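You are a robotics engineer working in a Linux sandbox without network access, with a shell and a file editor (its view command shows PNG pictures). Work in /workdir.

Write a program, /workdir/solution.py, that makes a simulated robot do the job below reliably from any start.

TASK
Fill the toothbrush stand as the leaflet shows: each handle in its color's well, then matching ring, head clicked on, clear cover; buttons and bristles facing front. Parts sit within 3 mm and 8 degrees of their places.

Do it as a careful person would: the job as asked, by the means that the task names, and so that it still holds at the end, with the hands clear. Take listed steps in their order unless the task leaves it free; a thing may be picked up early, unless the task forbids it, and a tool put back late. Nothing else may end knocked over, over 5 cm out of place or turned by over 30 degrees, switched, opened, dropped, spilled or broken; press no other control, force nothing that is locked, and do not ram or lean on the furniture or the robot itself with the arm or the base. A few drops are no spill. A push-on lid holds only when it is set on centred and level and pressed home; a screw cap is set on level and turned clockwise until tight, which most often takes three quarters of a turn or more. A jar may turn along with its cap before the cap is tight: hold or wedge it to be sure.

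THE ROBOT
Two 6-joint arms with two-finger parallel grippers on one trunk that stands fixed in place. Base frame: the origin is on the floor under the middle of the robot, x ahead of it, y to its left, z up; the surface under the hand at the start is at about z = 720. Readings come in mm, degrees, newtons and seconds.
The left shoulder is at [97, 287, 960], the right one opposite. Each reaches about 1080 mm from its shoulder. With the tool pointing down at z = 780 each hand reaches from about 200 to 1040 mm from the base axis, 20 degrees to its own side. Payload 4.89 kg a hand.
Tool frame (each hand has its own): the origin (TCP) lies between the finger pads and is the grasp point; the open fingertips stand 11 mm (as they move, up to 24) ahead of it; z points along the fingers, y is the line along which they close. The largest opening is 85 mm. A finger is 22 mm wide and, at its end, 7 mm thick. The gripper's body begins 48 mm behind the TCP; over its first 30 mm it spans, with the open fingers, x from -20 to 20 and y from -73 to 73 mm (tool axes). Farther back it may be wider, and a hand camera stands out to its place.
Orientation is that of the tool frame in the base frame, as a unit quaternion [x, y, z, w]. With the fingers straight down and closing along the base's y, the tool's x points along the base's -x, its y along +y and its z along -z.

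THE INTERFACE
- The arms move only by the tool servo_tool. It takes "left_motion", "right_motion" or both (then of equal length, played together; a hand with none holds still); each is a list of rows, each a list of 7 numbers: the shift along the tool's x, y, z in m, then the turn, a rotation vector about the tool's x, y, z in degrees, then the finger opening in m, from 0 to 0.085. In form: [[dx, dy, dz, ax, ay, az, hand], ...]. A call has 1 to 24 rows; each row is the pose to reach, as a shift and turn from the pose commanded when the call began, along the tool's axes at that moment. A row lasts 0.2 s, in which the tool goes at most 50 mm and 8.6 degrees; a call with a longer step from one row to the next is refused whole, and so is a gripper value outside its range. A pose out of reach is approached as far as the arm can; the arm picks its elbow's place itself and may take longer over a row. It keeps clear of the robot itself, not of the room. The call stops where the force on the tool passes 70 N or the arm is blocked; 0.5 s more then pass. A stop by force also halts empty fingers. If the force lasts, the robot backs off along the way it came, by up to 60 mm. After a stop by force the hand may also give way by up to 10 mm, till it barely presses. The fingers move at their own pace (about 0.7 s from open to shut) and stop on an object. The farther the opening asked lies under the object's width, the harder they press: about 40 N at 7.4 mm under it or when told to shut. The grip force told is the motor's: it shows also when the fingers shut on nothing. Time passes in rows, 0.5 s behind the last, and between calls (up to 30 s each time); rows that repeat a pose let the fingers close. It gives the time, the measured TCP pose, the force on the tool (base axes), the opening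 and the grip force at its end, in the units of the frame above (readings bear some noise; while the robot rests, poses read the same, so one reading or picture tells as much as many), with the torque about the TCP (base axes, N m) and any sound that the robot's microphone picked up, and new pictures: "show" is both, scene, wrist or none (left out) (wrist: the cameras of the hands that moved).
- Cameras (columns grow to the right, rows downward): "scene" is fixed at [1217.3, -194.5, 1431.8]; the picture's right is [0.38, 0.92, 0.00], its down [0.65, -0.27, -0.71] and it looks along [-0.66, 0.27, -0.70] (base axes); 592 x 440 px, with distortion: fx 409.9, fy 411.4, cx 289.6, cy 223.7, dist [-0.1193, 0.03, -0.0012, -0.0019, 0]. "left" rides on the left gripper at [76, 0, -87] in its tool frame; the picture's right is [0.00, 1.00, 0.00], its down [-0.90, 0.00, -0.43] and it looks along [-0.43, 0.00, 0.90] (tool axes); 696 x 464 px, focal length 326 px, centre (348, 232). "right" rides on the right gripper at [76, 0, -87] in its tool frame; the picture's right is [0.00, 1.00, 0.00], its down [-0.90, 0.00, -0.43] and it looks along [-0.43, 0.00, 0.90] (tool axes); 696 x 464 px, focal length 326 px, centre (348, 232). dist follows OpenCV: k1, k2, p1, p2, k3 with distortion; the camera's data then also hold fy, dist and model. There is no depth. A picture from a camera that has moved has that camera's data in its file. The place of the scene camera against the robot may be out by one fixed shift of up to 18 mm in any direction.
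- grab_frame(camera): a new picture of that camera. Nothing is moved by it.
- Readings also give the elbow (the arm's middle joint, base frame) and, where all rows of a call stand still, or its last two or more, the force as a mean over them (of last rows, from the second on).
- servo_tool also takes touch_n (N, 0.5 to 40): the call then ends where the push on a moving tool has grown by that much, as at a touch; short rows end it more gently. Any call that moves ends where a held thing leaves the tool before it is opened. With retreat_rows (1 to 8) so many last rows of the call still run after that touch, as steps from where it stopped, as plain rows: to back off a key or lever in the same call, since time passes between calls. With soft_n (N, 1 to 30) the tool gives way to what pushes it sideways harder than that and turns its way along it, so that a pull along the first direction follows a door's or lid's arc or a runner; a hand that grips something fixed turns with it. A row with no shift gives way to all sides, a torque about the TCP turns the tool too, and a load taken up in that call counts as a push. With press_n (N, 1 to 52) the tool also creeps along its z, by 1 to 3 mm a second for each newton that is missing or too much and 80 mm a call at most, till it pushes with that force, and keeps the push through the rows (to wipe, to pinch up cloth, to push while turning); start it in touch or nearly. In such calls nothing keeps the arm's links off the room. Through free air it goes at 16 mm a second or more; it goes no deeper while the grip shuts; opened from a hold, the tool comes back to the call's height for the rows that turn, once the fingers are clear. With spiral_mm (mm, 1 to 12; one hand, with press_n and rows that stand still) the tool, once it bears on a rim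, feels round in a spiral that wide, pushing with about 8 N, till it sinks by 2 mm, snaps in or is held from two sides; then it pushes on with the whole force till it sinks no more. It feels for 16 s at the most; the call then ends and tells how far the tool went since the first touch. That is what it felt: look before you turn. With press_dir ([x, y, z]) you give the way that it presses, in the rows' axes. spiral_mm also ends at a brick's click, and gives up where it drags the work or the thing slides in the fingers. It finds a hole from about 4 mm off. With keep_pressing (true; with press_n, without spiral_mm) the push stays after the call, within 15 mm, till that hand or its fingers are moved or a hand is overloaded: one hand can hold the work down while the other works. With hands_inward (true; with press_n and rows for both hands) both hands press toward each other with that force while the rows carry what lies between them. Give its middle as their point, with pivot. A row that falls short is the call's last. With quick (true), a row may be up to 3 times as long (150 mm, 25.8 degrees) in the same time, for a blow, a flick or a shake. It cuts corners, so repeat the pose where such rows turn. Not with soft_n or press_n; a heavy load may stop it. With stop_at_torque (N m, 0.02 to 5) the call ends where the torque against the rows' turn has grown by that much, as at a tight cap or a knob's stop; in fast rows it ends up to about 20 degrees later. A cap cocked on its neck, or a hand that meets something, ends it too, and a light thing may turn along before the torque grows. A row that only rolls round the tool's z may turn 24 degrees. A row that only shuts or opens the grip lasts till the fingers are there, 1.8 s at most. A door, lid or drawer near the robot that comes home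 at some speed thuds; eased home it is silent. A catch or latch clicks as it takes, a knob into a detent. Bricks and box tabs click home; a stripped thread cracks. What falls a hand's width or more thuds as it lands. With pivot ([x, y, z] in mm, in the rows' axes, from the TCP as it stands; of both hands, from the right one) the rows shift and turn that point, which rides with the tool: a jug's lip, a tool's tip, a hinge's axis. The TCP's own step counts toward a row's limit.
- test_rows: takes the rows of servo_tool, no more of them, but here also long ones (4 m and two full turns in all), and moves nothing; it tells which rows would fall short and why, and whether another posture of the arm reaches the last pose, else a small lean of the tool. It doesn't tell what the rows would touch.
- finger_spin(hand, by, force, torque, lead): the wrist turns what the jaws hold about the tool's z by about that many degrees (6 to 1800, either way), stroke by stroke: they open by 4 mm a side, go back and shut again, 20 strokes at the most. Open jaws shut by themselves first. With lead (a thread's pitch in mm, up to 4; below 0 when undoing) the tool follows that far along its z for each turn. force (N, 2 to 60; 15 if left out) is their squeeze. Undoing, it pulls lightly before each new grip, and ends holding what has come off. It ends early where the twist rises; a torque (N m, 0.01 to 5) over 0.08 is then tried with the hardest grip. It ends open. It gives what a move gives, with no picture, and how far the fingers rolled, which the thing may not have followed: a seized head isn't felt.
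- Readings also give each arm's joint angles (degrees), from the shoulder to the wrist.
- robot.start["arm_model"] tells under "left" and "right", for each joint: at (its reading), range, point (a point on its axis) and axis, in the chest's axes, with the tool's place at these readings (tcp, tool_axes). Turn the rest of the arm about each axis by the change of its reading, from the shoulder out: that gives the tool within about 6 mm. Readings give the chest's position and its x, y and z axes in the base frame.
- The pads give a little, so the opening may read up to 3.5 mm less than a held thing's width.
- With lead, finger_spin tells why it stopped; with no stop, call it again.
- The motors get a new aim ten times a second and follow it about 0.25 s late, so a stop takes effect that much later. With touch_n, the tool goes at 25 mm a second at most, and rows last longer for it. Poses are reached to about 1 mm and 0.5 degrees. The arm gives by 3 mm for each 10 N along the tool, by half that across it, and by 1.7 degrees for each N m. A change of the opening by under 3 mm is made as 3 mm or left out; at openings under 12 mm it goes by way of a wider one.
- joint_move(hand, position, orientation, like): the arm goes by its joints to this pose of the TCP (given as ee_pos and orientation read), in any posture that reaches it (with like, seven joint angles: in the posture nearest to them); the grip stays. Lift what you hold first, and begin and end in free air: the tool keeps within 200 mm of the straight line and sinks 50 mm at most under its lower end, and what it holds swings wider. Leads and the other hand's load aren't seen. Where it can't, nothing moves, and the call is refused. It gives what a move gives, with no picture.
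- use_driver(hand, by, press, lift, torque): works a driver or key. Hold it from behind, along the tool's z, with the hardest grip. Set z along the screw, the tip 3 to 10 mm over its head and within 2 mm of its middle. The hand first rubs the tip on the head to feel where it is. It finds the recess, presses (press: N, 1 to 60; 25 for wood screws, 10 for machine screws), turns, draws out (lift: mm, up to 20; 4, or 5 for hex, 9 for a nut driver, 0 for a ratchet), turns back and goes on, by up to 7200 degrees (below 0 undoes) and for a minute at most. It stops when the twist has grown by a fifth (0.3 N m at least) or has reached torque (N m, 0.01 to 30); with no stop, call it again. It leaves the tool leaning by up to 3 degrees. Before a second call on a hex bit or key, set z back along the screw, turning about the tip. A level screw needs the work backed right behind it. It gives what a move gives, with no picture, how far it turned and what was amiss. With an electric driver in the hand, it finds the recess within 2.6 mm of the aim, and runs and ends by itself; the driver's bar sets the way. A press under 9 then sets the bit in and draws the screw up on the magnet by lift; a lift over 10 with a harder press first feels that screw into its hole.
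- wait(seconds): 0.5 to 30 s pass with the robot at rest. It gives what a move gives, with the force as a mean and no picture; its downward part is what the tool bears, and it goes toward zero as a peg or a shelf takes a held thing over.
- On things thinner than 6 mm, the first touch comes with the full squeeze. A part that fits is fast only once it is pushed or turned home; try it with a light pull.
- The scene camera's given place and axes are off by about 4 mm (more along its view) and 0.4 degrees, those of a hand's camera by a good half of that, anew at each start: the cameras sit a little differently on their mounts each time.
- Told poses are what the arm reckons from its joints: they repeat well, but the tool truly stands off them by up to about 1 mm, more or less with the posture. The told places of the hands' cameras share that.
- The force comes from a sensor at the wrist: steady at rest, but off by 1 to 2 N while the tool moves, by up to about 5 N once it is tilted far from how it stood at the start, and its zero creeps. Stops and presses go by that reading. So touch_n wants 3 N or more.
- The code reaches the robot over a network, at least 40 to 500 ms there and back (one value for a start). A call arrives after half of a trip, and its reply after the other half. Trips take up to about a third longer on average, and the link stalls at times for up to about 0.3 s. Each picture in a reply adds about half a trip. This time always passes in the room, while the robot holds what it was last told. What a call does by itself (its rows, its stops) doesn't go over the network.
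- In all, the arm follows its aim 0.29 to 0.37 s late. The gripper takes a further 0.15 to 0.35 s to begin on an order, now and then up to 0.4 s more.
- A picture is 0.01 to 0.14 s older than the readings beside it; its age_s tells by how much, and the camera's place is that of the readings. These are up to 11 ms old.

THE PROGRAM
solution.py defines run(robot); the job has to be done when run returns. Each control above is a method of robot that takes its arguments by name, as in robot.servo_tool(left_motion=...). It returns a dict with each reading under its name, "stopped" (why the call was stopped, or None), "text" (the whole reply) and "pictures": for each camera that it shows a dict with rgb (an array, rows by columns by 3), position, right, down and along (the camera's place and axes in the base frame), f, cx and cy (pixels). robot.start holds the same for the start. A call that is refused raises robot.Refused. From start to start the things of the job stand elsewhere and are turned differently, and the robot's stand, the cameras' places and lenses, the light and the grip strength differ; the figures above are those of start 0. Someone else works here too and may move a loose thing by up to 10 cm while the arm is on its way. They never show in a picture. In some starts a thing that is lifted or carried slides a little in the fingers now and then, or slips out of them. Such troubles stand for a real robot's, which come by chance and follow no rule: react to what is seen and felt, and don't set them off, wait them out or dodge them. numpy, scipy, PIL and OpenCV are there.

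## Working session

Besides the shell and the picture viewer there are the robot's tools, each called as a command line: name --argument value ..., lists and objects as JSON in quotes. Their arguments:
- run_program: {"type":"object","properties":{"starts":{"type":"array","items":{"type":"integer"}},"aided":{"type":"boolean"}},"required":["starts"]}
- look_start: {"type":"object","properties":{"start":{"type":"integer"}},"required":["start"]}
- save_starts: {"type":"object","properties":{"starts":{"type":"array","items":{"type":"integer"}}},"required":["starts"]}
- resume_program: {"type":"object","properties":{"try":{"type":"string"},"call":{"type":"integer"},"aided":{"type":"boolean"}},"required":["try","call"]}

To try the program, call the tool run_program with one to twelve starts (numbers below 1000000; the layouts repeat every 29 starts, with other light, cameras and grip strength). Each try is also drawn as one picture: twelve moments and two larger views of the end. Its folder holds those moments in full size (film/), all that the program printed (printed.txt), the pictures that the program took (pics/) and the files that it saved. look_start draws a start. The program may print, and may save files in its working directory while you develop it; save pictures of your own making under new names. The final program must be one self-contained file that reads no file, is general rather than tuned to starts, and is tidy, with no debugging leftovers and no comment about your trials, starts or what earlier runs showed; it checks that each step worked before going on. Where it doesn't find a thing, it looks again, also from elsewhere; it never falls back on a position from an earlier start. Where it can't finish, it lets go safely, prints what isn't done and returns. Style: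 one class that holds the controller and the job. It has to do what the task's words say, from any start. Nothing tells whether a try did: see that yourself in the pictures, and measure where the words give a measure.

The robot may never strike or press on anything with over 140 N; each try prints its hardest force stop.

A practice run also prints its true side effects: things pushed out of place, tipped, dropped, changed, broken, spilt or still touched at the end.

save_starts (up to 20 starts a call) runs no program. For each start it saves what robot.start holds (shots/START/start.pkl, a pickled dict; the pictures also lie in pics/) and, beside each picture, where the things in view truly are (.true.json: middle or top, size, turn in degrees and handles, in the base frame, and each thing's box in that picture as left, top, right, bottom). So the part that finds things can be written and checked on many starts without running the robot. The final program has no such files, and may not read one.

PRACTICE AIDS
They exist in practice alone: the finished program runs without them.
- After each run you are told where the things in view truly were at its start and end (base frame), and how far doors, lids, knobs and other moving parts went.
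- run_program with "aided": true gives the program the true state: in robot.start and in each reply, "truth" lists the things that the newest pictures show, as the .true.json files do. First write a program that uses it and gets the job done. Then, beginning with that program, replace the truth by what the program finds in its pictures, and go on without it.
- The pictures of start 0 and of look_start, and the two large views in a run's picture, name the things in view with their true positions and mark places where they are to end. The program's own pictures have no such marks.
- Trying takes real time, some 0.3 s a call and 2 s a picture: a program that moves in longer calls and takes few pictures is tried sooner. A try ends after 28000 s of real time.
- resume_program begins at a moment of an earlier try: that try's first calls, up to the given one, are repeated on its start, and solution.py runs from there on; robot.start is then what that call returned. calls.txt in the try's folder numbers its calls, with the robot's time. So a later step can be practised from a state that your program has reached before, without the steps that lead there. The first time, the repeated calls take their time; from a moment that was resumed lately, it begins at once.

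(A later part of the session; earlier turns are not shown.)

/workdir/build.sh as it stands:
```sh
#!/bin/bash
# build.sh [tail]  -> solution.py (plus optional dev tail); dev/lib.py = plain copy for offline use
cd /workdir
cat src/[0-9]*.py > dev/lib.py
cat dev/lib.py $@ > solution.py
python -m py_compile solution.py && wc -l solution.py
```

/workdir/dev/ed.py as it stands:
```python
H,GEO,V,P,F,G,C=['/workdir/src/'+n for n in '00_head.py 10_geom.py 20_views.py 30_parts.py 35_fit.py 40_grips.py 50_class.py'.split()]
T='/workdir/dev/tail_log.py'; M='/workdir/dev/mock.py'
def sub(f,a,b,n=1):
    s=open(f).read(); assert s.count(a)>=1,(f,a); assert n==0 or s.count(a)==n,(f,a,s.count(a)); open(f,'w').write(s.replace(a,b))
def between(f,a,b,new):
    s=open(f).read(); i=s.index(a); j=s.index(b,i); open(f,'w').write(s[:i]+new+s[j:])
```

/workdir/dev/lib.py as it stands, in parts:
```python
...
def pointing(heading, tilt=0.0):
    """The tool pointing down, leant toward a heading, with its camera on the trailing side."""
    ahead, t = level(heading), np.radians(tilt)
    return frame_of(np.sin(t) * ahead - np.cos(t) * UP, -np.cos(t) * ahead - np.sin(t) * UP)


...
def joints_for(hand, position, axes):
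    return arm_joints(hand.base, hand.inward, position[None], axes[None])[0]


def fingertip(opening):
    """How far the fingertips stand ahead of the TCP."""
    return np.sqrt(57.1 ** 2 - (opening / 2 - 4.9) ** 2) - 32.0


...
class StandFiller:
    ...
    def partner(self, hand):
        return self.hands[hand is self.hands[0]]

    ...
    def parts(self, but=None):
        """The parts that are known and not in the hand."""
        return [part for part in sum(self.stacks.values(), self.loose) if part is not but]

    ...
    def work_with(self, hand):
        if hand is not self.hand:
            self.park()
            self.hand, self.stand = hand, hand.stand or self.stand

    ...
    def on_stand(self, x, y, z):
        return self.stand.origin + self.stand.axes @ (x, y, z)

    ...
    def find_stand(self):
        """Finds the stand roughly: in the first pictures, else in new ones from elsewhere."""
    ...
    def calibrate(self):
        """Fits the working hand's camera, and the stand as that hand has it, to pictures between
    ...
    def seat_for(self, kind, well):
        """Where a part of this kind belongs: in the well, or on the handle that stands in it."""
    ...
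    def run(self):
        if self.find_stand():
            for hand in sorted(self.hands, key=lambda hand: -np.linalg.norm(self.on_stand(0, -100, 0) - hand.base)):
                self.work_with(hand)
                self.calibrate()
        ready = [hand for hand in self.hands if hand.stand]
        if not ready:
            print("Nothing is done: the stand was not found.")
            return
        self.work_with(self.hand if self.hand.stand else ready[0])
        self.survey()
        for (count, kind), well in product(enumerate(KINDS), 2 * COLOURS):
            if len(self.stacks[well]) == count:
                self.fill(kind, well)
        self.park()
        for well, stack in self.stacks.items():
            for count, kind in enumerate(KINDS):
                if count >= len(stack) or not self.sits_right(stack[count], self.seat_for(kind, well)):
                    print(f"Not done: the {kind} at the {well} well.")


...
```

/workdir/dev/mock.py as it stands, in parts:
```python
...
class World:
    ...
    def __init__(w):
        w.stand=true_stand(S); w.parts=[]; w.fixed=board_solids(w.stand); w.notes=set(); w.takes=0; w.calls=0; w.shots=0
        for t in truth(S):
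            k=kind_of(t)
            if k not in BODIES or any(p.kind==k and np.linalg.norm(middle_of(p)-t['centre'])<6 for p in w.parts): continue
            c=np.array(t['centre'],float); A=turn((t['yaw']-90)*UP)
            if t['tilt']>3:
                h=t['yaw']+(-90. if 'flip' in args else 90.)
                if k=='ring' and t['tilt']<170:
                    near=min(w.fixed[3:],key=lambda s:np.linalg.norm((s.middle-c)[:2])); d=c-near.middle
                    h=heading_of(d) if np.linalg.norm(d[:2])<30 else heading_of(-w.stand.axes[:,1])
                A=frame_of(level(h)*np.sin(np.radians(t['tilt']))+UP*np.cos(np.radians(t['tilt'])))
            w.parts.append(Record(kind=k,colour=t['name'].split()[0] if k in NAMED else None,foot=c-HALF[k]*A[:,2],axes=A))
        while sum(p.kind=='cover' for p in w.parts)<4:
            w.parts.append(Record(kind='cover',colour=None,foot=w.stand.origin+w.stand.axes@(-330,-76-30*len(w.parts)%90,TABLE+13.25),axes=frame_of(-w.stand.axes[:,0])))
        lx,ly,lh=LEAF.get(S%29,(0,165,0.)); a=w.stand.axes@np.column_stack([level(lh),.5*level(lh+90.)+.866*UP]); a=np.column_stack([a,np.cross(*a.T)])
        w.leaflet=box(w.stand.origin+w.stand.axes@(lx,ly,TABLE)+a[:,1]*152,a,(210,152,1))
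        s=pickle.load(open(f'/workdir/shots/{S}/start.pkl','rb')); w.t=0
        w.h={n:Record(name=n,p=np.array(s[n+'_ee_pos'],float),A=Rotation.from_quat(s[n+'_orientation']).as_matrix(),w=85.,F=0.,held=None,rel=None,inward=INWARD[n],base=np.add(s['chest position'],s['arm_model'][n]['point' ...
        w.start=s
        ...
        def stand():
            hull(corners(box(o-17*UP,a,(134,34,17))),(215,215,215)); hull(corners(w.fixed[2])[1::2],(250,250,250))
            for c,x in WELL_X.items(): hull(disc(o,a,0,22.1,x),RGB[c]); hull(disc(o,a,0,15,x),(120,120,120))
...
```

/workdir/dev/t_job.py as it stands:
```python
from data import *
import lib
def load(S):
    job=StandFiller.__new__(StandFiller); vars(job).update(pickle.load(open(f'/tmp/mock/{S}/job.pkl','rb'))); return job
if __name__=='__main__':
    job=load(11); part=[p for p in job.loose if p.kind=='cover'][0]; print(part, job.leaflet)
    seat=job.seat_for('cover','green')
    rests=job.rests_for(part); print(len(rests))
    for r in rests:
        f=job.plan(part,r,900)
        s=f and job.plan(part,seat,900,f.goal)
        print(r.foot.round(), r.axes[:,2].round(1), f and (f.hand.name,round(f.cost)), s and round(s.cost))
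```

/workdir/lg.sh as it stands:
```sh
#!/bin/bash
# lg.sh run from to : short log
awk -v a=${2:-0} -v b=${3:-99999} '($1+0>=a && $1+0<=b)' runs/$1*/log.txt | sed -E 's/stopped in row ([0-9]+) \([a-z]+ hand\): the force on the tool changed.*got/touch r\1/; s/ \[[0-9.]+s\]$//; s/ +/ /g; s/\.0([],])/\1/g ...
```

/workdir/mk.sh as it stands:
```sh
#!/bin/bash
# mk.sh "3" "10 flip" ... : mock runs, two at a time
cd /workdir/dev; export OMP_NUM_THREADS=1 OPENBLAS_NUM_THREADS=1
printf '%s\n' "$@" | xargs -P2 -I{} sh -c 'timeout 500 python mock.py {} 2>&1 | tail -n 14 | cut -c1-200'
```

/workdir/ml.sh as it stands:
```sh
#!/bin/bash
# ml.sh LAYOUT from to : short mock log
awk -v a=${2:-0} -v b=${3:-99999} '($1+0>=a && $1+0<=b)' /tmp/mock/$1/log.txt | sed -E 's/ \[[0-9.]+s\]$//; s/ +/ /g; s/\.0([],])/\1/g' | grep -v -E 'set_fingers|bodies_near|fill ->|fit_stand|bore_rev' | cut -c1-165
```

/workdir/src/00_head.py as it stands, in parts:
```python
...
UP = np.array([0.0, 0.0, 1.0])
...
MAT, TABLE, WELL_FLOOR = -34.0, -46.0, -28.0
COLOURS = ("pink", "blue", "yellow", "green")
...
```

```bash
cd /workdir && ./ml.sh 27 395 430 | tail -n 12; cat > /tmp/d4.py <<'EOF'
import sys; sys.path.insert(0,'/workdir/dev')
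from t_job import *
job=load(27); part=[p for p in job.loose if p.kind=='cover'][0]; print(part.foot, [(h.name,h.base,h.stand is not None) for h in job.hands])
seat=job.seat_for('cover','green'); print(seat.foot)
hand=job.hands[1]
for tilt in (0,15,30,45):
  for h in (15,20,30):
    A=pointing(float(h),tilt); p=part.foot+66*UP+A@(0,0,15-fingertip(26.5))
    q=p-part.foot+seat.foot
    print(tilt,h,[joints_for(hand,x,A)[:5].round() for x in (p,p+60*UP,q,q+105*UP)])
EOF
python /tmp/d4.py
```

```text
 403 fit_part ((v403)) -> (< cover 814.9,-27.1,745.2 y103.1 T90.0@-137> 0.99) TRUE [815. -27. 745.3] y-47 T90 d[-0.1 -0.1 -0.1]
 408 take () -> True
 411 fit_part ((v411)) -> (< cover 711.1,112.9,1001.1 y15.0 T0.0@-19> 0.92) TRUE [ 711.1 112.9 1000.9] y15 T0 d[-0. -0. 0.2]
 411 fit_part ((v411)) -> (<yellow handle 711,113,808.7 y1.1 T0.1@-67> 0.00) TRUE [711. 113. 808.5] y1 T0 d[0. 0. 0.2]
 411 aim () -> None nominal < cover 711,112.9,1001.0 y15.0 T0.0@59> TRUE [ 711.1 112.9 1000.9] y15 T0 d[-0.1 -0. 0.1] goal [711.07 112.95 853.04]
 413 ! touch None at [713.8, 102.7, 932.9] F[0, 0, 1]
 413 lower () -> None h=0.2 at [713.8 102.7 932.9] F[0. 0. 1.] grip 26.5 0.0
 415 put () -> True
 419 best_fit ((v417 v419)) -> (< cover 711,113,896.1 y15.0 T0.1@150> 1.00) TRUE [711. 113. 896.] y15 T0 d[0. 0. 0.1] 
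 419 > fill (cover green) t=669
 424 best_fit ((v421 v424)) -> (< cover 965,-72,775.1 y90.0 T0.0@126> 1.00) TRUE [965. -72. 775.] y49 T0 d[-0. 0. 0.1] [1, 60, 1, 60, 1, 3]
 424 plan_for () -> None
[965.   -72.03 732.02] [('left', array([ 60.1, 420.2, 959.9]), True), ('right', array([  60.1, -419.8,  959.9]), False)]
[773.01 113.13 853.04]
0 15 [array([13., 84.,  0.,  0., 90.]), array([13., 80.,  0.,  0., 90.]), array([28., 67., 17.,  0., 90.]), array([28., 68.,  0.,  0., 90.])]
0 20 [array([13., 84.,  0.,  0., 90.]), array([13., 80.,  0.,  0., 90.]), array([28., 67., 17.,  0., 90.]), array([28., 68.,  0.,  0., 90.])]
0 30 [array([13., 84.,  0.,  0., 90.]), array([13., 80.,  0.,  0., 90.]), array([28., 67., 17.,  0., 90.]), array([28., 68.,  0.,  0., 90.])]
15 15 [array([13., 75., 24., 15., 89.]), array([13., 73., 19., 15., 89.]), array([29., 53., 49., 15., 94.]), array([29., 51., 37., 15., 94.])]
15 20 [array([13., 75., 24., 15., 88.]), array([13., 73., 19., 15., 88.]), array([29., 52., 50., 15., 92.]), array([29., 51., 38., 15., 92.])]
15 30 [array([12., 75., 23., 14., 85.]), array([12., 73., 18., 14., 85.]), array([28., 52., 50., 15., 89.]), array([28., 50., 39., 15., 89.])]
30 15 [array([13., 67., 48., 30., 89.]), array([13., 63., 47., 30., 89.]), array([30., 48., 65., 29., 98.]), array([30., 43., 58., 29., 98.])]
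30 20 [array([12., 66., 48., 30., 86.]), array([12., 62., 47., 30., 86.]), array([29., 48., 66., 30., 95.]), array([29., 43., 59., 30., 95.])]
30 30 [array([11., 66., 48., 29., 80.]), array([11., 62., 47., 29., 80.]), array([28., 47., 68., 30., 89.]), array([28., 42., 60., 30., 89.])]
45 15 [array([13., 66., 59., 45., 88.]), array([13., 61., 59., 45., 88.]), array([ 31.,  48.,  75.,  44., 102.]), array([ 31.,  41.,  71.,  44., 102.])]
45 20 [array([12., 66., 59., 45., 84.]), array([12., 61., 60., 45., 84.]), array([30., 48., 77., 45., 97.]), array([30., 41., 72., 45., 97.])]
45 30 [array([ 9., 66., 59., 43., 76.]), array([ 9., 61., 59., 43., 76.]), array([28., 47., 78., 45., 88.]), array([28., 40., 74., 45., 88.])]
```

```bash
cd /workdir && head -n 22 /tmp/mock/27/log.txt | cut -c1-170; grep -l . /tmp/mock/*/log.txt | while read f; do echo -n "$(grep -c 'feel_stand' $f) "; done
```

```text
   2 find_stand () -> True [0.2s]
   4   travel ([ 680.   112.5 1036. ]) -> False [0.1s]
   4   travel ([ 680.   112.5 1036. ]) -> False [0.1s]
   4   travel ([680.  112.5 916. ]) -> False [0.1s]
   4   travel ([680.  112.5 916. ]) -> False [0.1s]
   6 calibrate () -> None [0.8s]
  22   fit_stand () -> <stand [680.   113.   765.93] 0.00 [ 0.03 -0.02 -0.01 -0.   -0.   -0.  ]> [0.0s]
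  23     set_fingers (14) -> 14.00 at [680.  112.5 916. ] F[0. 0. 0.] grip 14.0 0.0 [0.0s]
  26     ! touch None at [680.0, 113.0, 791.1] F[0, 0, 1.0]
  28     set_fingers (85) -> 85.00 at [680.  113.  915.9] F[0. 0. 0.] grip 85.0 0.0 [0.0s]
  28   feel_stand () -> 766.04 [0.1s]
  28   fit_stand () -> <stand [680.   113.   766.04] 0.00 [ 0.03  0.02 -0.11 -0.   -0.   -0.  ]> [0.0s]
  28 calibrate () -> None [0.8s]
  45   fit_stand () -> <stand [680.   112.99 766.04] 0.01 []> [0.0s]
  45 survey () -> None
         <pink handle 880.0,118.0,802.6 y-31.0 T0.0@172> TRUE [880.  118.  802.5] y-30 T0 d[ 0.  -0.   0.1]
         <blue handle 479.8,118.1,802.6 y40.2 T0.0@-65> TRUE [480.  118.  802.5] y40 T0 d[-0.2  0.1  0.1]
         <yellow handle 954.9,118.0,802.5 y58.1 T0.0@-18> TRUE [955.  118.  802.5] y60 T0 d[-0.1 -0.   0. ]
         <green handle 405.1,118.1,802.6 y-53.0 T0.0@55> TRUE [405.  118.  802.5] y-55 T0 d[0.1 0.1 0.1]
         < cover 965.0,-72.0,775.0 y90.0 T0.0@138> TRUE [965. -72. 775.] y49 T0 d[ 0. -0. -0.]
         < cover 482.0,198.9,763.0 y90.0 T0.0@104> TRUE [482. 199. 763.] y-9 T0 d[-0.  -0.1  0. ]
         < cover 401.0,209.0,763.0 y90.0 T0.0@8> TRUE [401. 209. 763.] y-133 T0 d[-0.  0.  0.]
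2 2 2 2 2 2 2 2 2 2 2 2 2 2 2 2 2 2 2 2 1 2 2 2 2 2 2 2 2 
```

```bash
cd /workdir && cat > /tmp/e3.py <<'EOF'
import sys; sys.path.insert(0,'/workdir/dev')
from ed import *
between(C,'''        if self.find_stand():''','''        ready = [''','''        if self.find_stand():
            self.hand = min(self.hands, key=lambda hand: np.linalg.norm(self.on_stand(0, -100, 0) - hand.base))
            for hand in 2 * [self.partner(self.hand), self.hand]:
                if not hand.stand:
                    self.work_with(hand)
                    self.calibrate()
''')
sub(M,"        while sum(p.kind=='cover'","""        for c in set(COLOURS)-{p.colour for p in w.parts if p.kind=='ring'}:
            w.parts.append(Record(kind='ring',colour=c,foot=w.stand.origin+w.stand.axes@(-100,-170,MAT),axes=np.eye(3)))
        while sum(p.kind=='cover'""")
EOF
python /tmp/e3.py && ./build.sh dev/tail_log.py && ./mk.sh 27 22 23 "11 flip" "12 flip" "26 flip" 2>&1 | tail -n 30
```

```text
1712 solution.py
== layout 27 {}
== 27 OK calls 465 shots 121 takes 17 t 772 real 33
== layout 22 {}
== 22 OK calls 478 shots 123 takes 17 t 820 real 34
== layout 23 {}
== 23 OK calls 455 shots 119 takes 17 t 749 real 33
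== layout 12 {'flip': 1}
== 12 OK calls 486 shots 127 takes 17 t 826 real 35
== layout 11 {'flip': 1}
== 11 OK calls 583 shots 155 takes 18 t 1068 real 74
== layout 26 {'flip': 1}
== 26 OK calls 481 shots 123 takes 17 t 834 real 39
```

run_program --starts '[3,10,11,25]' --aided true

```text
start 3: the program ran to its end; ended at 1500 s after 864 calls; force stops 0; side effects: none; picture: runs/016_start3/film.png
truly, at the start (base frame, mm): pink sonic handle middle [880.0, -32.0, 803.0], turned -30.0 degrees; pink name ring middle [548.0, -251.0, 724.0], turned 79.0 degrees; brush cover middle [446.0, -160.0, 775.0], turned 20.0 degrees; blue sonic handle middle [480.0, -32.0, 803.0], turned 40.0 degrees; blue name ring middle [875.0, -218.0, 736.0], turned -26.0 degrees; brush cover middle [374.0, -181.0, 775.0], turned 150.0 degrees; yellow sonic handle middle [955.0, -32.0, 803.0], turned 60.0 degrees; yellow name ring middle [483.0, -263.0, 724.0], turned -148.0 degrees; brush cover middle [955.0, -174.0, 775.0], turned 29.0 degrees; green sonic handle middle [405.0, -32.0, 803.0], turned -55.0 degrees; green name ring middle [815.0, -187.0, 736.0], turned 0.0 degrees; brush cover middle [803.0, 29.0, 775.0], turned -98.0 degrees; sonic brush head middle [590.0, -137.0, 768.0], turned 25.0 degrees; sonic brush head middle [650.0, -137.0, 768.0], turned -40.0 degrees; sonic brush head middle [710.0, -138.0, 768.0], turned 10.0 degrees; sonic brush head middle [770.0, -137.0, 768.0], turned 55.0 degrees
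truly, at the end (base frame, mm): pink sonic handle middle [582.0, -41.0, 809.0], turned 7.0 degrees; pink name ring middle [582.0, -41.0, 857.0], turned 17.0 degrees; brush cover middle [582.0, -41.0, 896.0], turned 35.0 degrees; blue sonic handle middle [644.0, -40.0, 809.0], turned 1.0 degrees; blue name ring middle [644.0, -40.0, 857.0], turned -13.0 degrees; brush cover middle [768.0, -37.0, 896.0], turned 152.0 degrees; yellow sonic handle middle [707.0, -38.0, 809.0], turned 1.0 degrees; yellow name ring middle [706.0, -38.0, 857.0], turned 94.0 degrees; brush cover middle [706.0, -37.0, 896.0], turned 46.0 degrees; green sonic handle middle [768.0, -37.0, 809.0], turned 3.0 degrees; green name ring middle [768.0, -37.0, 857.0], turned 17.0 degrees; brush cover middle [645.0, -39.0, 896.0], turned -95.0 degrees; sonic brush head middle [582.0, -41.0, 898.0], turned 0.0 degrees; sonic brush head middle [644.0, -40.0, 897.0], turned -6.0 degrees; sonic brush head middle [707.0, -38.0, 897.0], turned 6.0 degrees; sonic brush head middle [768.0, -37.0, 897.0], turned -6.0 degrees
Not done: the head at the blue well.
Not done: the head at the yellow well.
Not done: the head at the green well.

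start 10: the program ran to its end; ended at 1803 s after 815 calls; force stops 0; side effects: none; picture: runs/016_start10/film.png
truly, at the start (base frame, mm): pink sonic handle middle [880.0, 18.0, 803.0], turned -30.0 degrees; pink name ring middle [567.0, -193.0, 731.0], turned 105.0 degrees; brush cover middle [594.0, -130.0, 775.0], turned 40.0 degrees; blue sonic handle middle [480.0, 18.0, 803.0], turned 40.0 degrees; blue name ring middle [880.0, -137.0, 736.0], turned 0.0 degrees; brush cover middle [375.0, 129.0, 733.0], turned 0.0 degrees; yellow sonic handle middle [955.0, 18.0, 803.0], turned 60.0 degrees; yellow name ring middle [517.0, -199.0, 724.0], turned 64.0 degrees; brush cover middle [831.0, 141.0, 733.0], turned -1.0 degrees; green sonic handle middle [405.0, 18.0, 803.0], turned -55.0 degrees; green name ring middle [815.0, -137.0, 736.0], turned 0.0 degrees; brush cover middle [775.0, 134.0, 733.0], turned 2.0 degrees; sonic brush head middle [590.0, -87.0, 768.0], turned 25.0 degrees; sonic brush head middle [650.0, -87.0, 768.0], turned -40.0 degrees; sonic brush head middle [710.0, -88.0, 768.0], turned 10.0 degrees; sonic brush head middle [770.0, -87.0, 768.0], turned 55.0 degrees
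truly, at the end (base frame, mm): pink sonic handle middle [588.0, 13.0, 809.0], turned 0.0 degrees; brush cover middle [587.0, 13.0, 896.0], turned 55.0 degrees; blue sonic handle middle [649.0, 13.0, 809.0], turned 0.0 degrees; brush cover middle [773.0, 14.0, 896.0], turned -37.0 degrees; yellow sonic handle middle [711.0, 13.0, 809.0], turned 0.0 degrees; brush cover middle [713.0, 13.0, 896.0], turned -1.0 degrees; green sonic handle middle [773.0, 13.0, 809.0], turned -1.0 degrees; brush cover middle [649.0, 11.0, 896.0], turned 34.0 degrees
Not done: the head at the blue well.
Not done: the head at the yellow well.
Not done: the head at the green well.

start 11: the program ran to its end; ended at 4793 s after 2111 calls; force stops 0; side effects: none; picture: runs/016_start11/film.png
truly, at the start (base frame, mm): pink sonic handle middle [930.0, 18.0, 803.0], turned -30.0 degrees; pink name ring middle [453.0, -193.0, 731.0], turned 29.0 degrees; brush cover middle [573.0, 97.0, 763.0], turned -70.0 degrees; blue sonic handle middle [530.0, 18.0, 803.0], turned 40.0 degrees; blue name ring middle [915.0, -231.0, 724.0], turned -93.0 degrees; brush cover middle [487.0, -108.0, 775.0], turned 35.0 degrees; yellow sonic handle middle [1005.0, 18.0, 803.0], turned 60.0 degrees; yellow name ring middle [494.0, -173.0, 736.0], turned 40.0 degrees; brush cover middle [937.0, 126.0, 733.0], turned -179.0 degrees; green sonic handle middle [455.0, 18.0, 803.0], turned -55.0 degrees; green name ring middle [865.0, -137.0, 736.0], turned 0.0 degrees; brush cover middle [760.0, 78.0, 775.0], turned 3.0 degrees; sonic brush head middle [640.0, -87.0, 768.0], turned 25.0 degrees; sonic brush head middle [700.0, -87.0, 768.0], turned -40.0 degrees; sonic brush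 head middle [760.0, -88.0, 768.0], turned 10.0 degrees; sonic brush head middle [820.0, -87.0, 768.0], turned 55.0 degrees
truly, at the end (base frame, mm): pink sonic handle middle [637.0, 13.0, 809.0], turned -85.0 degrees; brush cover middle [637.0, 14.0, 896.0], turned -35.0 degrees; blue sonic handle middle [699.0, 12.0, 809.0], turned 1.0 degrees; blue name ring middle [915.0, -231.0, 724.0], turned -93.0 degrees; brush cover middle [487.0, -108.0, 775.0], turned 35.0 degrees; yellow sonic handle middle [760.0, 12.0, 809.0], turned 0.0 degrees; yellow name ring middle [573.0, -142.0, 736.0], turned 42.0 degrees; brush cover middle [937.0, 126.0, 733.0], turned -179.0 degrees; green sonic handle middle [823.0, 12.0, 809.0], turned -1.0 degrees; green name ring middle [864.0, -138.0, 736.0], turned 0.0 degrees; brush cover middle [760.0, 78.0, 775.0], turned 3.0 degrees; sonic brush head middle [730.0, -170.0, 739.0], turned -133.0 degrees; sonic brush head middle [760.0, -88.0, 768.0], turned 10.0 degrees; sonic brush head middle [820.0, -88.0, 768.0], turned 55.0 degrees
Not done: the ring at the pink well.
Not done: the ring at the blue well.
Not done: the head at the blue well.
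Not done: the cover at the blue well.
Not done: the ring at the yellow well.
Not done: the head at the yellow well.
Not done: the cover at the yellow well.
Not done: the ring at the green well.
Not done: the head at the green well.
Not done: the cover at the green well.

start 25: the program ran to its end; ended at 1489 s after 759 calls; force stops 0; side effects: tb yellow on the floor; picture: runs/016_start25/film.png
truly, at the start (base frame, mm): pink sonic handle middle [716.0, 670.0, 803.0], turned 15.0 degrees; pink name ring middle [592.0, 261.0, 736.0], turned 95.0 degrees; brush cover middle [523.0, 313.0, 775.0], turned -125.0 degrees; blue sonic handle middle [433.0, 387.0, 803.0], turned 85.0 degrees; blue name ring middle [846.0, 540.0, 736.0], turned 15.0 degrees; brush cover middle [250.0, 348.0, 733.0], turned -90.0 degrees; yellow sonic handle middle [769.0, 723.0, 803.0], turned 105.0 degrees; yellow name ring middle [618.0, 354.0, 736.0], turned 44.0 degrees; brush cover middle [586.0, 624.0, 775.0], turned -35.0 degrees; green sonic handle middle [380.0, 334.0, 803.0], turned -10.0 degrees; green name ring middle [779.0, 515.0, 736.0], turned 45.0 degrees; brush cover middle [580.0, 698.0, 733.0], turned 50.0 degrees; sonic brush head middle [585.0, 391.0, 768.0], turned 70.0 degrees; sonic brush head middle [627.0, 433.0, 768.0], turned 5.0 degrees; sonic brush head middle [670.0, 476.0, 768.0], turned 55.0 degrees; sonic brush head middle [712.0, 518.0, 768.0], turned 100.0 degrees
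truly, at the end (base frame, mm): pink sonic handle middle [510.0, 457.0, 809.0], turned 45.0 degrees; brush cover middle [510.0, 457.0, 896.0], turned -110.0 degrees; blue sonic handle middle [553.0, 501.0, 809.0], turned 45.0 degrees; brush cover middle [250.0, 348.0, 733.0], turned -90.0 degrees; yellow sonic handle middle [829.0, -59.0, 14.0], turned -108.0 degrees; yellow name ring middle [618.0, 354.0, 736.0], turned 44.0 degrees; brush cover middle [554.0, 500.0, 896.0], turned -20.0 degrees; green sonic handle middle [641.0, 588.0, 809.0], turned 48.0 degrees; brush cover middle [642.0, 588.0, 896.0], turned -58.0 degrees; sonic brush head middle [670.0, 476.0, 768.0], turned 55.0 degrees; leaflet middle [326.0, 644.0, 853.0], turned 53.0 degrees
Not done: the head at the pink well.
Not done: the head at the blue well.
Not done: the handle at the yellow well.
Not done: the ring at the yellow well.
Not done: the head at the yellow well.
Not done: the cover at the yellow well.
Not done: the head at the green well.
```

```bash
cd /workdir; cp -r src dev/src_016; tail -qn2 runs/016_*/log.txt; ./lg.sh 016_start3 60 330 | cut -c1-150 | grep -v "^ *[0-9]* *fit_stand" | head -n 120
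```

```text
 815 real 2602
 815 end t=1802.6
2111 real 8114
2111 end t=4792.5
 759 real 2367
 759 end t=1488.8
 864 real 2551
 864 end t=1500.0
 65 survey () -> None
 65 > fill (handle pink) t=149
 70 best_fit ((v67 v70)) -> (<pink handle 880.5,-31.4,802.1 y-29.7 T0.0@144> 0.72) TRUE [880, -32, 803] y-30.0 T0 d[ 0.5 0.6 -0.9] 
 70 plan_for () -> <plan right c8 pos[ 1.36 -0. 111.36] tilt8 cam-0 trueTrue to pink>
 73 fit_part ((v73)) -> (<pink handle 880,-32,802.1 y-29.7 T0.0@148> 0.96) TRUE [880, -32, 803] y-30.0 T0 d[ 0. -0. -0.9]
 84 fit_part ((v84)) -> (<pink handle 587.9,-36.3,862.7 y-0.2 T0.8@158> 0.55) TRUE [588, -38, 842] y-2.0 T1 d[-0.1 1.7 20.7]
 84 aim () -> None nominal <pink handle 588,-36.9,861.3 y-0.1 T0.3@137> TRUE [588, -38, 842] y-2.0 T1 d[-0. 1.1 19.3] goal [587.6 -36.25 737.44]
 86 ! touch r5 None at [588.5, -38.2, 868.9] F[-0.9, 0.2, 1.7]
 88 lower () -> None h=21.7 at [588.6 -45.4 869. ] F[2.6 3.2 2.7] grip 26.9 37.6
 90 fit_part ((v90)) -> (<pink handle 585.8,-44.2,858.6 y0.2 T0.7@32> 0.43) TRUE [586, -43, 838] y-2.0 T3 d[-0.2 -1.2 20.6]
 90 aim () -> None nominal <pink handle 586.6,-44.2,859.1 y0.2 T0.3@14> TRUE [586, -43, 838] y-2.0 T3 d[ 0.6 -1.2 21.1] goal [585.38 -37.96 737.44]
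 96 ! touch r6 None at [586.6, -40.6, 868.6] F[0.6, 0.7, 1.8]
 98 lower () -> None h=20.4 at [585.3 -47.7 868.1] F[3. 3. 3.7] grip 26.9 38.0
 100 fit_part ((v100)) -> (<pink handle 583.1,-46.2,859.0 y-0.3 T1.0@19> 0.47) TRUE [583, -45, 840] y-4.0 T3 d[ 0.1 -1.2 19. ]
 100 aim () -> None nominal <pink handle 582.8,-45.9,859.8 y-0.3 T0.6@3> TRUE [583, -45, 840] y-4.0 T3 d[-0.2 -0.9 19.8] goal [583.18 -38.54 737.44]
 101 ! touch r1 None at [584.6, -45.3, 893] F[-0.5, -0.3, -0.8]
 101 lower () -> None h=44.6 at [584.6 -45.3 893. ] F[-0.5 -0.3 -0.8] grip 26.9 37.9
 102 put () -> False
 104 fit_part ((v104)) -> (<pink handle 544.8,-186.4,839.2 y-75.1 T0.3@105> 0.62) TRUE [545, -188, 821] y-79.0 T1 d[-0.2 1.6 18.2]
 104 aim () -> None nominal <pink handle 545.4,-187.7,839.3 y-75.0 T0.3@118> TRUE [545, -188, 821] y-79.0 T1 d[ 0.4 0.3 18.3] goal [ 545.74 -186.89 73
 110 ! touch r3 None at [544.4, -189.8, 861.8] F[0.3, 0.2, 0.7]
 110 lower () -> None h=19.3 at [ 544.4 -189.8 861.8] F[0.3 0.2 0.7] grip 26.9 38.2
 112 fit_part ((v112)) -> (<pink handle 544.3,-188.4,838.7 y-75.3 T0.5@52> 0.61) TRUE [544, -190, 820] y-79.0 T0 d[ 0.3 1.6 18.7]
 112 aim () -> None nominal <pink handle 544.7,-188.3,838.8 y-75.3 T0.5@63> TRUE [544, -190, 820] y-79.0 T0 d[ 0.7 1.7 18.8] goal [ 545.74 -186.89 731
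 118 ! touch r3 None at [544.3, -189, 861.6] F[0.3, -0.2, 0.9]
 118 lower () -> None h=18.9 at [ 544.3 -189. 861.6] F[ 0.3 -0.2 0.9] grip 26.9 37.7
 120 fit_part ((v120)) -> (<pink handle 544.8,-186.9,838.6 y-75.1 T0.4@-3> 0.60) TRUE [544, -188, 821] y-79.0 T1 d[ 0.8 1.1 17.6]
 120 aim () -> None nominal <pink handle 545,-186.7,838.7 y-75.1 T0.6@-45> TRUE [544, -188, 821] y-79.0 T1 d[ 1. 1.3 17.7] goal [ 545.74 -186.89 731.4
 126 ! touch r3 None at [544.5, -189.4, 861.7] F[-0.2, 0, 1.2]
 126 lower () -> None h=19.0 at [ 544.5 -189.4 861.7] F[-0.2 0. 1.2] grip 26.9 37.8
 127 put () -> False
 129 fit_part ((v129)) -> (<pink handle 680.8,-186.8,838.8 y-75.1 T0.5@103> 0.59) TRUE [681, -188, 821] y-79.0 T0 d[-0.2 1.2 17.8]
 129 aim () -> None nominal <pink handle 681.1,-186.9,838.9 y-75.0 T0.3@112> TRUE [681, -188, 821] y-79.0 T0 d[ 0.1 1.1 17.9] goal [ 680.74 -186.64 73
 135 ! touch r3 None at [679.8, -189.4, 861.6] F[-0.3, 1.1, 1.7]
 135 lower () -> None h=18.8 at [ 679.8 -189.4 861.6] F[-0.3 1.1 1.7] grip 26.9 37.7
 137 fit_part ((v137)) -> (<pink handle 679.9,-187.1,838.4 y-75.2 T0.5@36> 0.59) TRUE [679, -188, 820] y-79.0 T1 d[ 0.9 0.9 18.4]
 137 aim () -> None nominal <pink handle 680.1,-186.8,838.4 y-75.1 T0.4@8> TRUE [679, -188, 820] y-79.0 T1 d[ 1.1 1.2 18.4] goal [ 680.74 -186.64 731.
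 143 ! touch r3 None at [680.6, -189.4, 861.6] F[-0.1, 0, 1]
 143 lower () -> None h=18.7 at [ 680.6 -189.4 861.6] F[-0.1 0. 1. ] grip 26.9 37.9
 145 fit_part ((v145)) -> (<pink handle 679.9,-187.2,838.3 y-75.2 T0.5@-16> 0.60) TRUE [680, -188, 821] y-79.0 T1 d[-0.1 0.8 17.3]
 145 aim () -> None nominal <pink handle 680,-187,838.4 y-75.1 T0.6@-28> TRUE [680, -188, 821] y-79.0 T1 d[ 0. 1. 17.4] goal [ 680.74 -186.64 731.44]
 151 ! touch r3 None at [680.7, -189.1, 861.7] F[-0.2, 0.2, 1.6]
 151 lower () -> None h=18.7 at [ 680.7 -189.1 861.7] F[-0.2 0.2 1.6] grip 26.9 38.1
 152 put () -> False
 154 fit_part ((v154)) -> (<pink handle 620.5,-106.5,838.8 y-75.3 T0.1@132> 0.61) TRUE [621, -108, 821] y-79.0 T1 d[-0.5 1.5 17.8]
 154 aim () -> None nominal <pink handle 620.9,-106.8,838.8 y-75.2 T0.2@133> TRUE [621, -108, 821] y-79.0 T1 d[-0.1 1.2 17.8] goal [ 620.59 -106.75 73
 160 ! touch r3 None at [620.4, -109.1, 861.5] F[0.2, 0.7, 1.6]
 160 lower () -> None h=18.4 at [ 620.4 -109.1 861.5] F[0.2 0.7 1.6] grip 26.9 37.9
 162 fit_part ((v162)) -> (<pink handle 619.9,-106.5,838.6 y-75.4 T0.3@-33> 0.56) TRUE [620, -108, 821] y-80.0 T1 d[-0.1 1.5 17.6]
 162 aim () -> None nominal <pink handle 620.3,-106.4,838.7 y-75.4 T0.3@-48> TRUE [620, -108, 821] y-80.0 T1 d[ 0.3 1.6 17.7] goal [ 620.59 -106.75 73
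 168 ! touch r3 None at [620.7, -109.5, 861.6] F[-0.2, 0.3, 1.2]
 168 lower () -> None h=18.4 at [ 620.7 -109.5 861.6] F[-0.2 0.3 1.2] grip 26.9 38.3
 170 fit_part ((v170)) -> (<pink handle 620.2,-107,838.4 y-75.0 T0.1@19> 0.62) TRUE [621, -108, 821] y-79.0 T1 d[-0.8 1. 17.4]
 170 aim () -> None nominal <pink handle 620.4,-107,838.5 y-74.9 T0.1@-14> TRUE [621, -108, 821] y-79.0 T1 d[-0.6 1. 17.5] goal [ 620.59 -106.75 731.4
 172 ! touch r3 None at [621.1, -109.4, 861.5] F[0, -0.3, 1.1]
 172 lower () -> None h=18.2 at [ 621.1 -109.4 861.5] F[ 0. -0.3 1.1] grip 26.9 37.8
 173 put () -> False
 175 fit_part ((v175)) -> (<pink handle 890.8,-165.3,839.2 y-74.9 T0.2@30> 0.61) TRUE [892, -166, 822] y-79.0 T2 d[-1.2 0.7 17.2]
 175 aim () -> None nominal <pink handle 890.9,-164.9,839.3 y-74.9 T0.1@23> TRUE [892, -166, 822] y-79.0 T2 d[-1.1 1.1 17.3] goal [ 890.7 -166.26 731.
 178 ! touch r3 None at [891.3, -168.4, 861.7] F[0, 0.1, 1.8]
 178 lower () -> None h=18.3 at [ 891.3 -168.4 861.7] F[0. 0.1 1.8] grip 26.9 37.3
 180 fit_part ((v180)) -> (<pink handle 890.5,-166.1,838.3 y-75.0 T0.2@19> 0.61) TRUE [891, -167, 821] y-79.0 T2 d[-0.5 0.9 17.3]
 180 aim () -> None nominal <pink handle 890.7,-166.2,838.4 y-74.9 T0.2@30> TRUE [891, -167, 821] y-79.0 T2 d[-0.3 0.8 17.4] goal [ 890.7 -166.26 731.
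 184 ! touch r3 None at [891, -168.6, 861.8] F[-0.3, 0.1, 2.3]
 184 lower () -> None h=18.3 at [ 891. -168.6 861.8] F[-0.3 0.1 2.3] grip 26.9 38.1
 186 fit_part ((v186)) -> (<pink handle 890.4,-166.9,838.2 y-75.1 T0.1@15> 0.62) TRUE [891, -168, 821] y-79.0 T2 d[-0.6 1.1 17.2]
 186 aim () -> None nominal <pink handle 890.6,-166.9,838.3 y-75.1 T0.1@28> TRUE [891, -168, 821] y-79.0 T2 d[-0.4 1.1 17.3] goal [ 890.7 -166.26 731.
 192 ! touch r3 None at [891.4, -169, 861.7] F[-1.1, -0.3, 1]
 192 lower () -> None h=18.1 at [ 891.4 -169. 861.7] F[-1.1 -0.3 1. ] grip 26.9 37.9
 193 put () -> False
 194 ! touch r2 None at [891.8, -168.7, 861.8] F[-0.8, 0.5, 0.4]
 196 set_aside () -> True
 200 best_fit ((v198 v200)) -> (<pink handle 888.6,-166.7,802.3 y-80.0 T0.0@150> 0.78) TRUE [889, -167, 803] y-80.0 T0 d[-0.4 0.3 -0.7] 
 200 plan_for () -> <plan right c8 pos[ 0. 0. 111.45] tilt0 cam-30 trueTrue to pink>
 203 fit_part ((v203)) -> (<pink handle 888.8,-166.2,802.3 y-79.9 T0.0@148> 0.88) TRUE [889, -167, 803] y-80.0 T0 d[-0.2 0.8 -0.7]
 213 fit_part ((v213)) -> (<pink handle 587.6,-35.6,861.0 y0.3 T0.8@-156> 0.57) TRUE [588, -35, 861] y1.0 T1 d[-0.4 -0.6 0. ]
 213 aim () -> None nominal <pink handle 587.6,-36.3,860.9 y0.3 T0.2@20> TRUE [588, -35, 861] y1.0 T1 d[-0.4 -1.3 -0.1] goal [582.74 -39.05 737.44]
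 219 ! touch r9 None at [583.8, -40.5, 849.8] F[-0.1, -0.5, 0.7]
 219 lower () -> None h=0.8 at [583.8 -40.5 849.8] F[-0.1 -0.5 0.7] grip 26.9 37.8
 221 put () -> True
 225 best_fit ((v223 v225)) -> (<pink handle 582.5,-41,808.1 y0.5 T0.4@100> 0.62) TRUE [582, -42, 809] y1.0 T0 d[ 0.5 1. -0.9] 
 225 plan_for () -> <plan right c8 pos[ 0. 0. 111.45] tilt0 cam-30 trueTrue to pink>
 228 fit_part ((v228)) -> (<pink handle 582.5,-41.4,808.1 y0.5 T0.4@100> 0.75) TRUE [582, -42, 809] y1.0 T0 d[ 0.5 0.6 -0.9]
 239 fit_part ((v239)) -> (<pink handle 587.5,-38.1,861.0 y0.0 T0.5@101> 0.36) TRUE [587, -38, 842] y5.0 T1 d[ 0.5 -0.1 19. ]
 239 aim () -> None nominal <pink handle 587.6,-37.4,861.4 y0.0 T0.1@108> TRUE [587, -38, 842] y5.0 T1 d[ 0.6 0.6 19.4] goal [582.95 -38.88 737.44]
 240 ! touch r1 None at [586.5, -37, 897.5] F[-0.4, -0.3, 1.1]
 240 lower () -> None h=47.3 at [586.5 -37. 897.5] F[-0.4 -0.3 1.1] grip 26.4 37.7
 242 fit_part ((v242)) -> (<pink handle 586,-38.7,860.4 y0.0 T1.0@125> 0.36) TRUE [586, -38, 842] y5.0 T1 d[ 0. -0.7 18.4]
 242 aim () -> None nominal <pink handle 586.3,-38,860.7 y0.0 T0.6@137> TRUE [586, -38, 842] y5.0 T1 d[ 0.3 -0. 18.7] goal [583.03 -38.82 737.44]
 243 ! touch r1 None at [585.4, -37.3, 897.2] F[-0.5, -0.3, 0.7]
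 243 lower () -> None h=46.6 at [585.4 -37.3 897.2] F[-0.5 -0.3 0.7] grip 26.4 37.4
 245 fit_part ((v245)) -> (<pink handle 584.5,-39.2,860.2 y0.1 T0.6@74> 0.42) TRUE [585, -37, 843] y5.0 T1 d[-0.5 -2.2 17.2]
 245 aim () -> None nominal <pink handle 584.9,-38.6,860.7 y0.0 T0.4@116> TRUE [585, -37, 843] y5.0 T1 d[-0.1 -1.6 17.7] goal [582.78 -38.98 737.44]
 246 ! touch r1 None at [585.4, -36.9, 897.4] F[-0.2, -0.5, 0.8]
 246 lower () -> None h=46.3 at [585.4 -36.9 897.4] F[-0.2 -0.5 0.8] grip 26.4 38.0
 247 put () -> False
 249 fit_part ((v249)) -> (<pink handle 545.6,-186.4,837.8 y-44.9 T0.7@-71> 0.52) TRUE [547, -186, 821] y-40.0 T1 d[-1.4 -0.4 16.8]
 249 aim () -> None nominal <pink handle 546.2,-186.7,838.2 y-44.9 T0.4@-91> TRUE [547, -186, 821] y-40.0 T1 d[-0.8 -0.7 17.2] goal [ 545.74 -186.89 7
 255 ! touch r3 None at [547.5, -186.2, 863.2] F[0.2, 0.5, 0.7]
 255 lower () -> None h=17.8 at [ 547.5 -186.2 863.2] F[0.2 0.5 0.7] grip 26.4 37.6
 257 fit_part ((v257)) -> (<pink handle 544.8,-186.6,838.7 y-44.9 T0.4@-61> 0.52) TRUE [547, -186, 822] y-40.0 T1 d[-2.2 -0.6 16.7]
 257 aim () -> None nominal <pink handle 545.3,-186.4,839.2 y-44.9 T0.3@-98> TRUE [547, -186, 822] y-40.0 T1 d[-1.7 -0.4 17.2] goal [ 545.74 -186.89 7
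 263 ! touch r3 None at [548.6, -186.3, 863.2] F[-0.1, 0.1, 0.6]
 263 lower () -> None h=17.3 at [ 548.6 -186.3 863.2] F[-0.1 0.1 0.6] grip 26.4 37.3
 265 fit_part ((v265)) -> (<pink handle 545.1,-186.9,838.8 y-44.9 T0.7@-32> 0.55) TRUE [547, -186, 822] y-40.0 T0 d[-1.9 -0.9 16.8]
 265 aim () -> None nominal <pink handle 545.7,-187,839.2 y-44.9 T0.5@-48> TRUE [547, -186, 822] y-40.0 T0 d[-1.3 -1. 17.2] goal [ 545.74 -186.89 731.
 271 ! touch r3 None at [548.5, -186, 863.5] F[0.1, -0.3, 0.7]
 271 lower () -> None h=17.1 at [ 548.5 -186. 863.5] F[ 0.1 -0.3 0.7] grip 26.4 37.5
 272 put () -> False
 273 ! stopped in row 7 (right hand): the held thing left the tool; the commanded pose is now the measured one None at [683.7, -186.1, 883.4] F[-0.6, 
 273 travel ([ 683.65 -186.12 883.4 ]) -> False
 273 put () -> False
 273 set_aside () -> False
 292 survey () -> None
 296 best_fit ((v294 v296)) -> (<pink handle 645.7,-183.6,802.3 y-39.3 T0.0@150> 0.63) TRUE [645, -185, 803] y-40.0 T0 d[ 0.7 1.4 -0.7] 
 296 plan_for () -> <plan right c11 pos[ 0. 0. 111.45] tilt0 cam30 trueTrue to pink>
 299 fit_part ((v299)) -> (<pink handle 645.5,-183.9,802.3 y-39.3 T0.0@156> 0.90) TRUE [645, -185, 803] y-40.0 T0 d[ 0.5 1.1 -0.7]
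 310 fit_part ((v310)) -> (<pink handle 583,-41.2,860.9 y1.6 T0.7@-92> 0.60) TRUE [583, -42, 862] y0.0 T0 d[ 0. 0.8 -1.1]
 310 aim () -> None nominal <pink handle 583,-41.1,861.9 y1.6 T0.4@-153> TRUE [583, -42, 862] y0.0 T0 d[-0. 0.9 -0.1] goal [582.88 -41. 737.44]
 312 lower () -> None h=-0.5 at [583.2 -40.8 849. ] F[-1.8 -1.2 7.3] grip 26.9 37.4
```

```bash
cd /workdir && cat > lg.sh <<'EOF'
#!/bin/bash
# lg.sh run from to : short log
awk -v a=${2:-0} -v b=${3:-99999} '{n=($1 ~ /^[0-9]+$/)?$1+0:n} (n>=a && n<=b)' runs/$1*/log.txt | sed -E 's/stopped in row ([0-9]+) \([a-z]+ hand\): the force on the tool changed.*got/touch r\1/; s/stopped in row.*held thing left.*measured one/LEFT/; s/ \[[0-9.]+s\]$//; s/ +/ /g; s/\.0([],]| T)/\1/g; s/ \(\) -> (None)?/ /; s/\(\(v[0-9]+( v[0-9]+)*\)\) -> //; s/TRUE \[[^]]*\] //; s/ nominal <[^>]*>//; s/ None at/ at/; s/trueTrue //; s/ goal .*//; s/ at \[[^]]*\]//' | grep -v -E 'set_fingers|park|put True|take True|fill ->|fit_stand|touch r' | cut -c1-${W:-130}
EOF
./lg.sh 016_start3 312 560
```

```text
 312 lower  h=-0.5 F[-1.8 -1.2 7.3] grip 26.9 37.4
 318 best_fit (<pink handle 583.7,-41.9,808.8 y0.2 T0.5@104> 0.57) y0 T0 d[ 0.7 0.1 -0.2] 
 318 > fill (handle blue) t=555
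 322 best_fit (<blue handle 481,-31.9,802.0 y39.6 T0.0@-159> 0.60) y40 T0 d[ 1. 0.1 -1. ] 
 322 plan_for <plan right c9 pos[ 0. 0. 111.45] tilt0 cam-30 to blue>
 325 fit_part (<blue handle 480.6,-32,802.0 y39.6 T0.0@-160> 0.69) y40 T0 d[ 0.6 -0. -1. ]
 332 fit_part (<blue handle 644.4,-40,860.1 y1.2 T0.4@-160> 0.41) y2 T0 d[ 0.4 0. -0.9]
 332 aim  y2 T0 d[ 0.9 0. -0.5]
 338 lower  h=-0.1 F[-0.4 0.1 1.4] grip 26.9 37.7
 344 best_fit (<blue handle 645.2,-39.5,808.2 y1.7 T0.3@102> 0.65) y2 T0 d[ 0.2 0.5 -0.8] 
 344 > fill (handle yellow) t=598
 348 best_fit (<yellow handle 955.8,-31.5,801.9 y60.9 T0.0@-45> 0.62) y60 T0 d[ 0.8 0.5 -1.1] 
 348 plan_for <plan right c44 pos[ -6.36 0. 109.29] tilt38 cam-0 to yellow>
 351 fit_part (<yellow handle 956.2,-32.7,801.9 y60.9 T0.0@-49> 0.98) y60 T0 d[ 1.2 -0.7 -1.1]
 362 fit_part (<yellow handle 706.4,-37.3,860.1 y1.3 T0.5@117> 0.98) y0 T0 d[ 0.4 -1.3 -1.9]
 362 aim  y0 T0 d[ 0.4 -1.6 -1.5]
 364 lower  h=-0.7 F[ 0. -0.1 6.6] grip 26.9 37.7
 370 best_fit (<yellow handle 706.6,-38.2,808.4 y0.4 T0.3@122> 0.64) y0 T0 d[ 0.6 0.8 -0.6] 
 370 > fill (handle green) t=642
 374 best_fit (<green handle 406.2,-31.1,802.2 y-61.3 T0.0@65> 0.65) y-55 T0 d[ 1.2 0.9 -0.8] 
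 374 travel ([347.39 26.33 890.01]) -> False
 374 travel ([313.25 17.69 932.84]) -> False
 374 travel ([336.86 -19.22 955.74]) -> False
 379 best_fit (<green handle 405.6,-31.3,802.3 y-56.5 T0.0@146> 0.58) y-55 T0 d[ 0.6 0.7 -0.7] 
 379 plan_for <plan right c7 pos[ 0. 0. 111.45] tilt0 cam-0 to green>
 382 fit_part (<green handle 404.6,-31.5,802.3 y-56.5 T0.0@150> 0.83) y-55 T0 d[-0.4 0.5 -0.7]
 393 fit_part (<green handle 768.4,-34.8,861.3 y1.5 T0.9@-153> 0.72) y3 T1 d[ 0.4 0.2 -0.7]
 393 aim  y3 T1 d[ 0.1 -0.6 -0.7]
 399 lower  h=0.4 F[-0.6 0. 7.8] grip 27.1 37.9
 405 best_fit (<green handle 769.1,-36.8,808.4 y3.3 T0.5@118> 0.56) y3 T0 d[ 1.1 0.2 -0.6] 
 405 > fill (ring pink) t=705
 409 best_fit (<pink ring 547.6,-250.6,725.5 y91.3 T4.0@135> 0.98) y79 T0 d[-0.4 0.4 1.5] [-0.46, -0.46, -0.53]
 409 plan_for <plan right c15 pos[-0. -7.5 26.35] tilt0 cam-90 trueFalse to pink>
 412 fit_part (<pink ring 548.1,-251.6,725.6 y91.3 T4.0@135> 0.94) y79 T0 d[ 0.1 -0.6 1.6]
 423 fit_part (<pink handle 582.8,-41.2,808.8 y0.2 T0.5@104> 0.57) y0 T0 d[-0.2 0.8 -0.2]
 423 aim  y4 T4 d[ 0.7 -0.2 1.4]
 431 lower  h=0.1 F[-0.1 0.2 3. ] grip 19.9 17.5
 437 best_fit (<pink ring 582.7,-40.8,856.4 y16.4 T0.0@0> 1.00) y17 T0 d[-0.3 0.2 -0.6] 
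 437 > fill (ring blue) t=774
 441 best_fit (<blue ring 875.1,-217.9,736.2 y90 T0.0@118> 0.75) y-26 T0 d[0.1 0.1 0.2] [-0.38, -0.38, -0.01]
 441 plan_for <plan right c0 pos[ 0. 0. 26.35] tilt0 cam180 trueFalse to blue>
 444 fit_part (<blue ring 875.3,-217.5,736.2 y90 T0.0@117> 0.98) y-26 T0 d[0.3 0.5 0.2]
 455 fit_part (<blue handle 644.7,-39.1,808.2 y1.7 T0.3@102> 0.67) y2 T0 d[-0.3 0.9 -0.8]
 455 aim  y-10 T0 d[-0.1 -0.3 -0.3]
 461 lower  h=0.5 F[ 0. -0.3 2.1] grip 20.9 20.2
 467 best_fit (<blue ring 644.6,-38.8,856.4 y106.4 T0.0@0> 1.00) y-12 T0 d[-0.4 0.2 -0.6] 
 467 > fill (ring yellow) t=820
 471 best_fit (<yellow ring 483.2,-261.5,725.3 y89.7 T179.4@143> 0.89) y-148 T180 d[0.2 1.5 1.3] [-0.31, 0.38, 0.19]
 471 plan_for <plan right c69 pos[ -4.64 11.53 -17.52] tilt150 cam112 trueFalse to <yellow ring 559.7,-191.9,741.7 y-37.2 T90.0@14
 475 fit_part (<yellow ring 483.3,-262.5,725.3 y89.7 T179.4@143> 0.94) y-148 T180 d[0.3 0.5 1.3]
 485 ! LEFT F[-1.6, -0.8, -0.1]
 485 travel ([ 576.89 -204.94 791.3 ]) -> False
 485 put False
 485 set_aside False
 505 survey 
 < cover 446.4,-159.5,774.4 y90 T0.0@61> y20 T0 d[ 0.4 0.5 -0.6]
 < cover 956.1,-173.2,771.9 y85.6 T179.5@-15> y29 T0 d[ 1.1 0.8 -3.1]
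 < cover 374.6,-180.3,774.3 y90 T0.0@94> y150 T0 d[ 0.6 0.7 -0.7]
 < cover 803.3,29.9,774.3 y90 T0.0@-125> y-98 T0 d[ 0.3 0.9 -0.7]
 < head 770.6,-136.1,767.4 y57.2 T0.0@36> y55 T0 d[ 0.6 0.9 -0.6]
 < head 710.6,-136.2,767.4 y9.1 T0.0@6> y10 T0 d[ 0.6 1.8 -0.6]
 < head 590.4,-136.2,767.4 y25.3 T0.0@31> y25 T0 d[ 0.4 0.8 -0.6]
 < head 650.5,-136.3,767.3 y-41.1 T0.0@75> y-40 T0 d[ 0.5 0.7 -0.7]
 <yellow ring 519.6,-214.3,738.5 y93.2 T21.4@171> y132 T180 d[0.6 0.7 2.5]
 <green ring 815.7,-186.2,735.5 y90 T0.0@19> y0 T0 d[ 0.7 0.8 -0.5]
 510 best_fit (<yellow ring 519.3,-214.3,736.7 y90 T180.0@23> 0.96) y132 T180 d[0.3 0.7 0.7] [0.3, 0.5, -0.3]
 510 plan_for <plan right c67 pos[ 15.48 1.95 -13.67] tilt120 cam-173 trueFalse to <yellow ring 529.7,-192.7,741.7 y-112.2 T90.0@6
 513 fit_part (<yellow ring 517.6,-213.7,736.7 y90 T180.0@23> 0.82) y132 T180 d[-1.4 1.3 0.7]
 524 aim  y158 T90 d[-0.1 -0.9 -1.6]
 527 lower  h=1.5 F[-2.2 0.1 1.4] grip 20.4 18.5
 534 best_fit (<yellow ring 527.6,-190.4,742.5 y-111.3 T90.2@71> 0.99) y160 T90 d[0.6 0.6 0.5] [-0.12, -0.13, -0.31]
 534 plan_for <plan right c70 pos[21.35 2.69 16.42] tilt60 cam7 trueFalse to yellow>
 538 fit_part (<yellow ring 527,-190.2,742.3 y-111.3 T90.2@71> 0.97) y160 T90 d[-0. 0.8 0.3]
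 545 fit_part (<yellow handle 707,-37.1,808.4 y0.4 T0.3@122> 0.93) y0 T0 d[ 1. 1.9 -0.6]
 545 aim  y86 T0 d[ 0.8 -0.7 0.2]
 551 lower  h=6.0 F[-3.7 0.1 0.5] grip 19.7 18.4
 557 best_fit (<yellow ring 706.9,-36.9,856.4 y-28.6 T0.0@0> 0.90) y95 T0 d[ 0.9 2.1 -0.6] 
 557 > fill (ring green) t=1012
```

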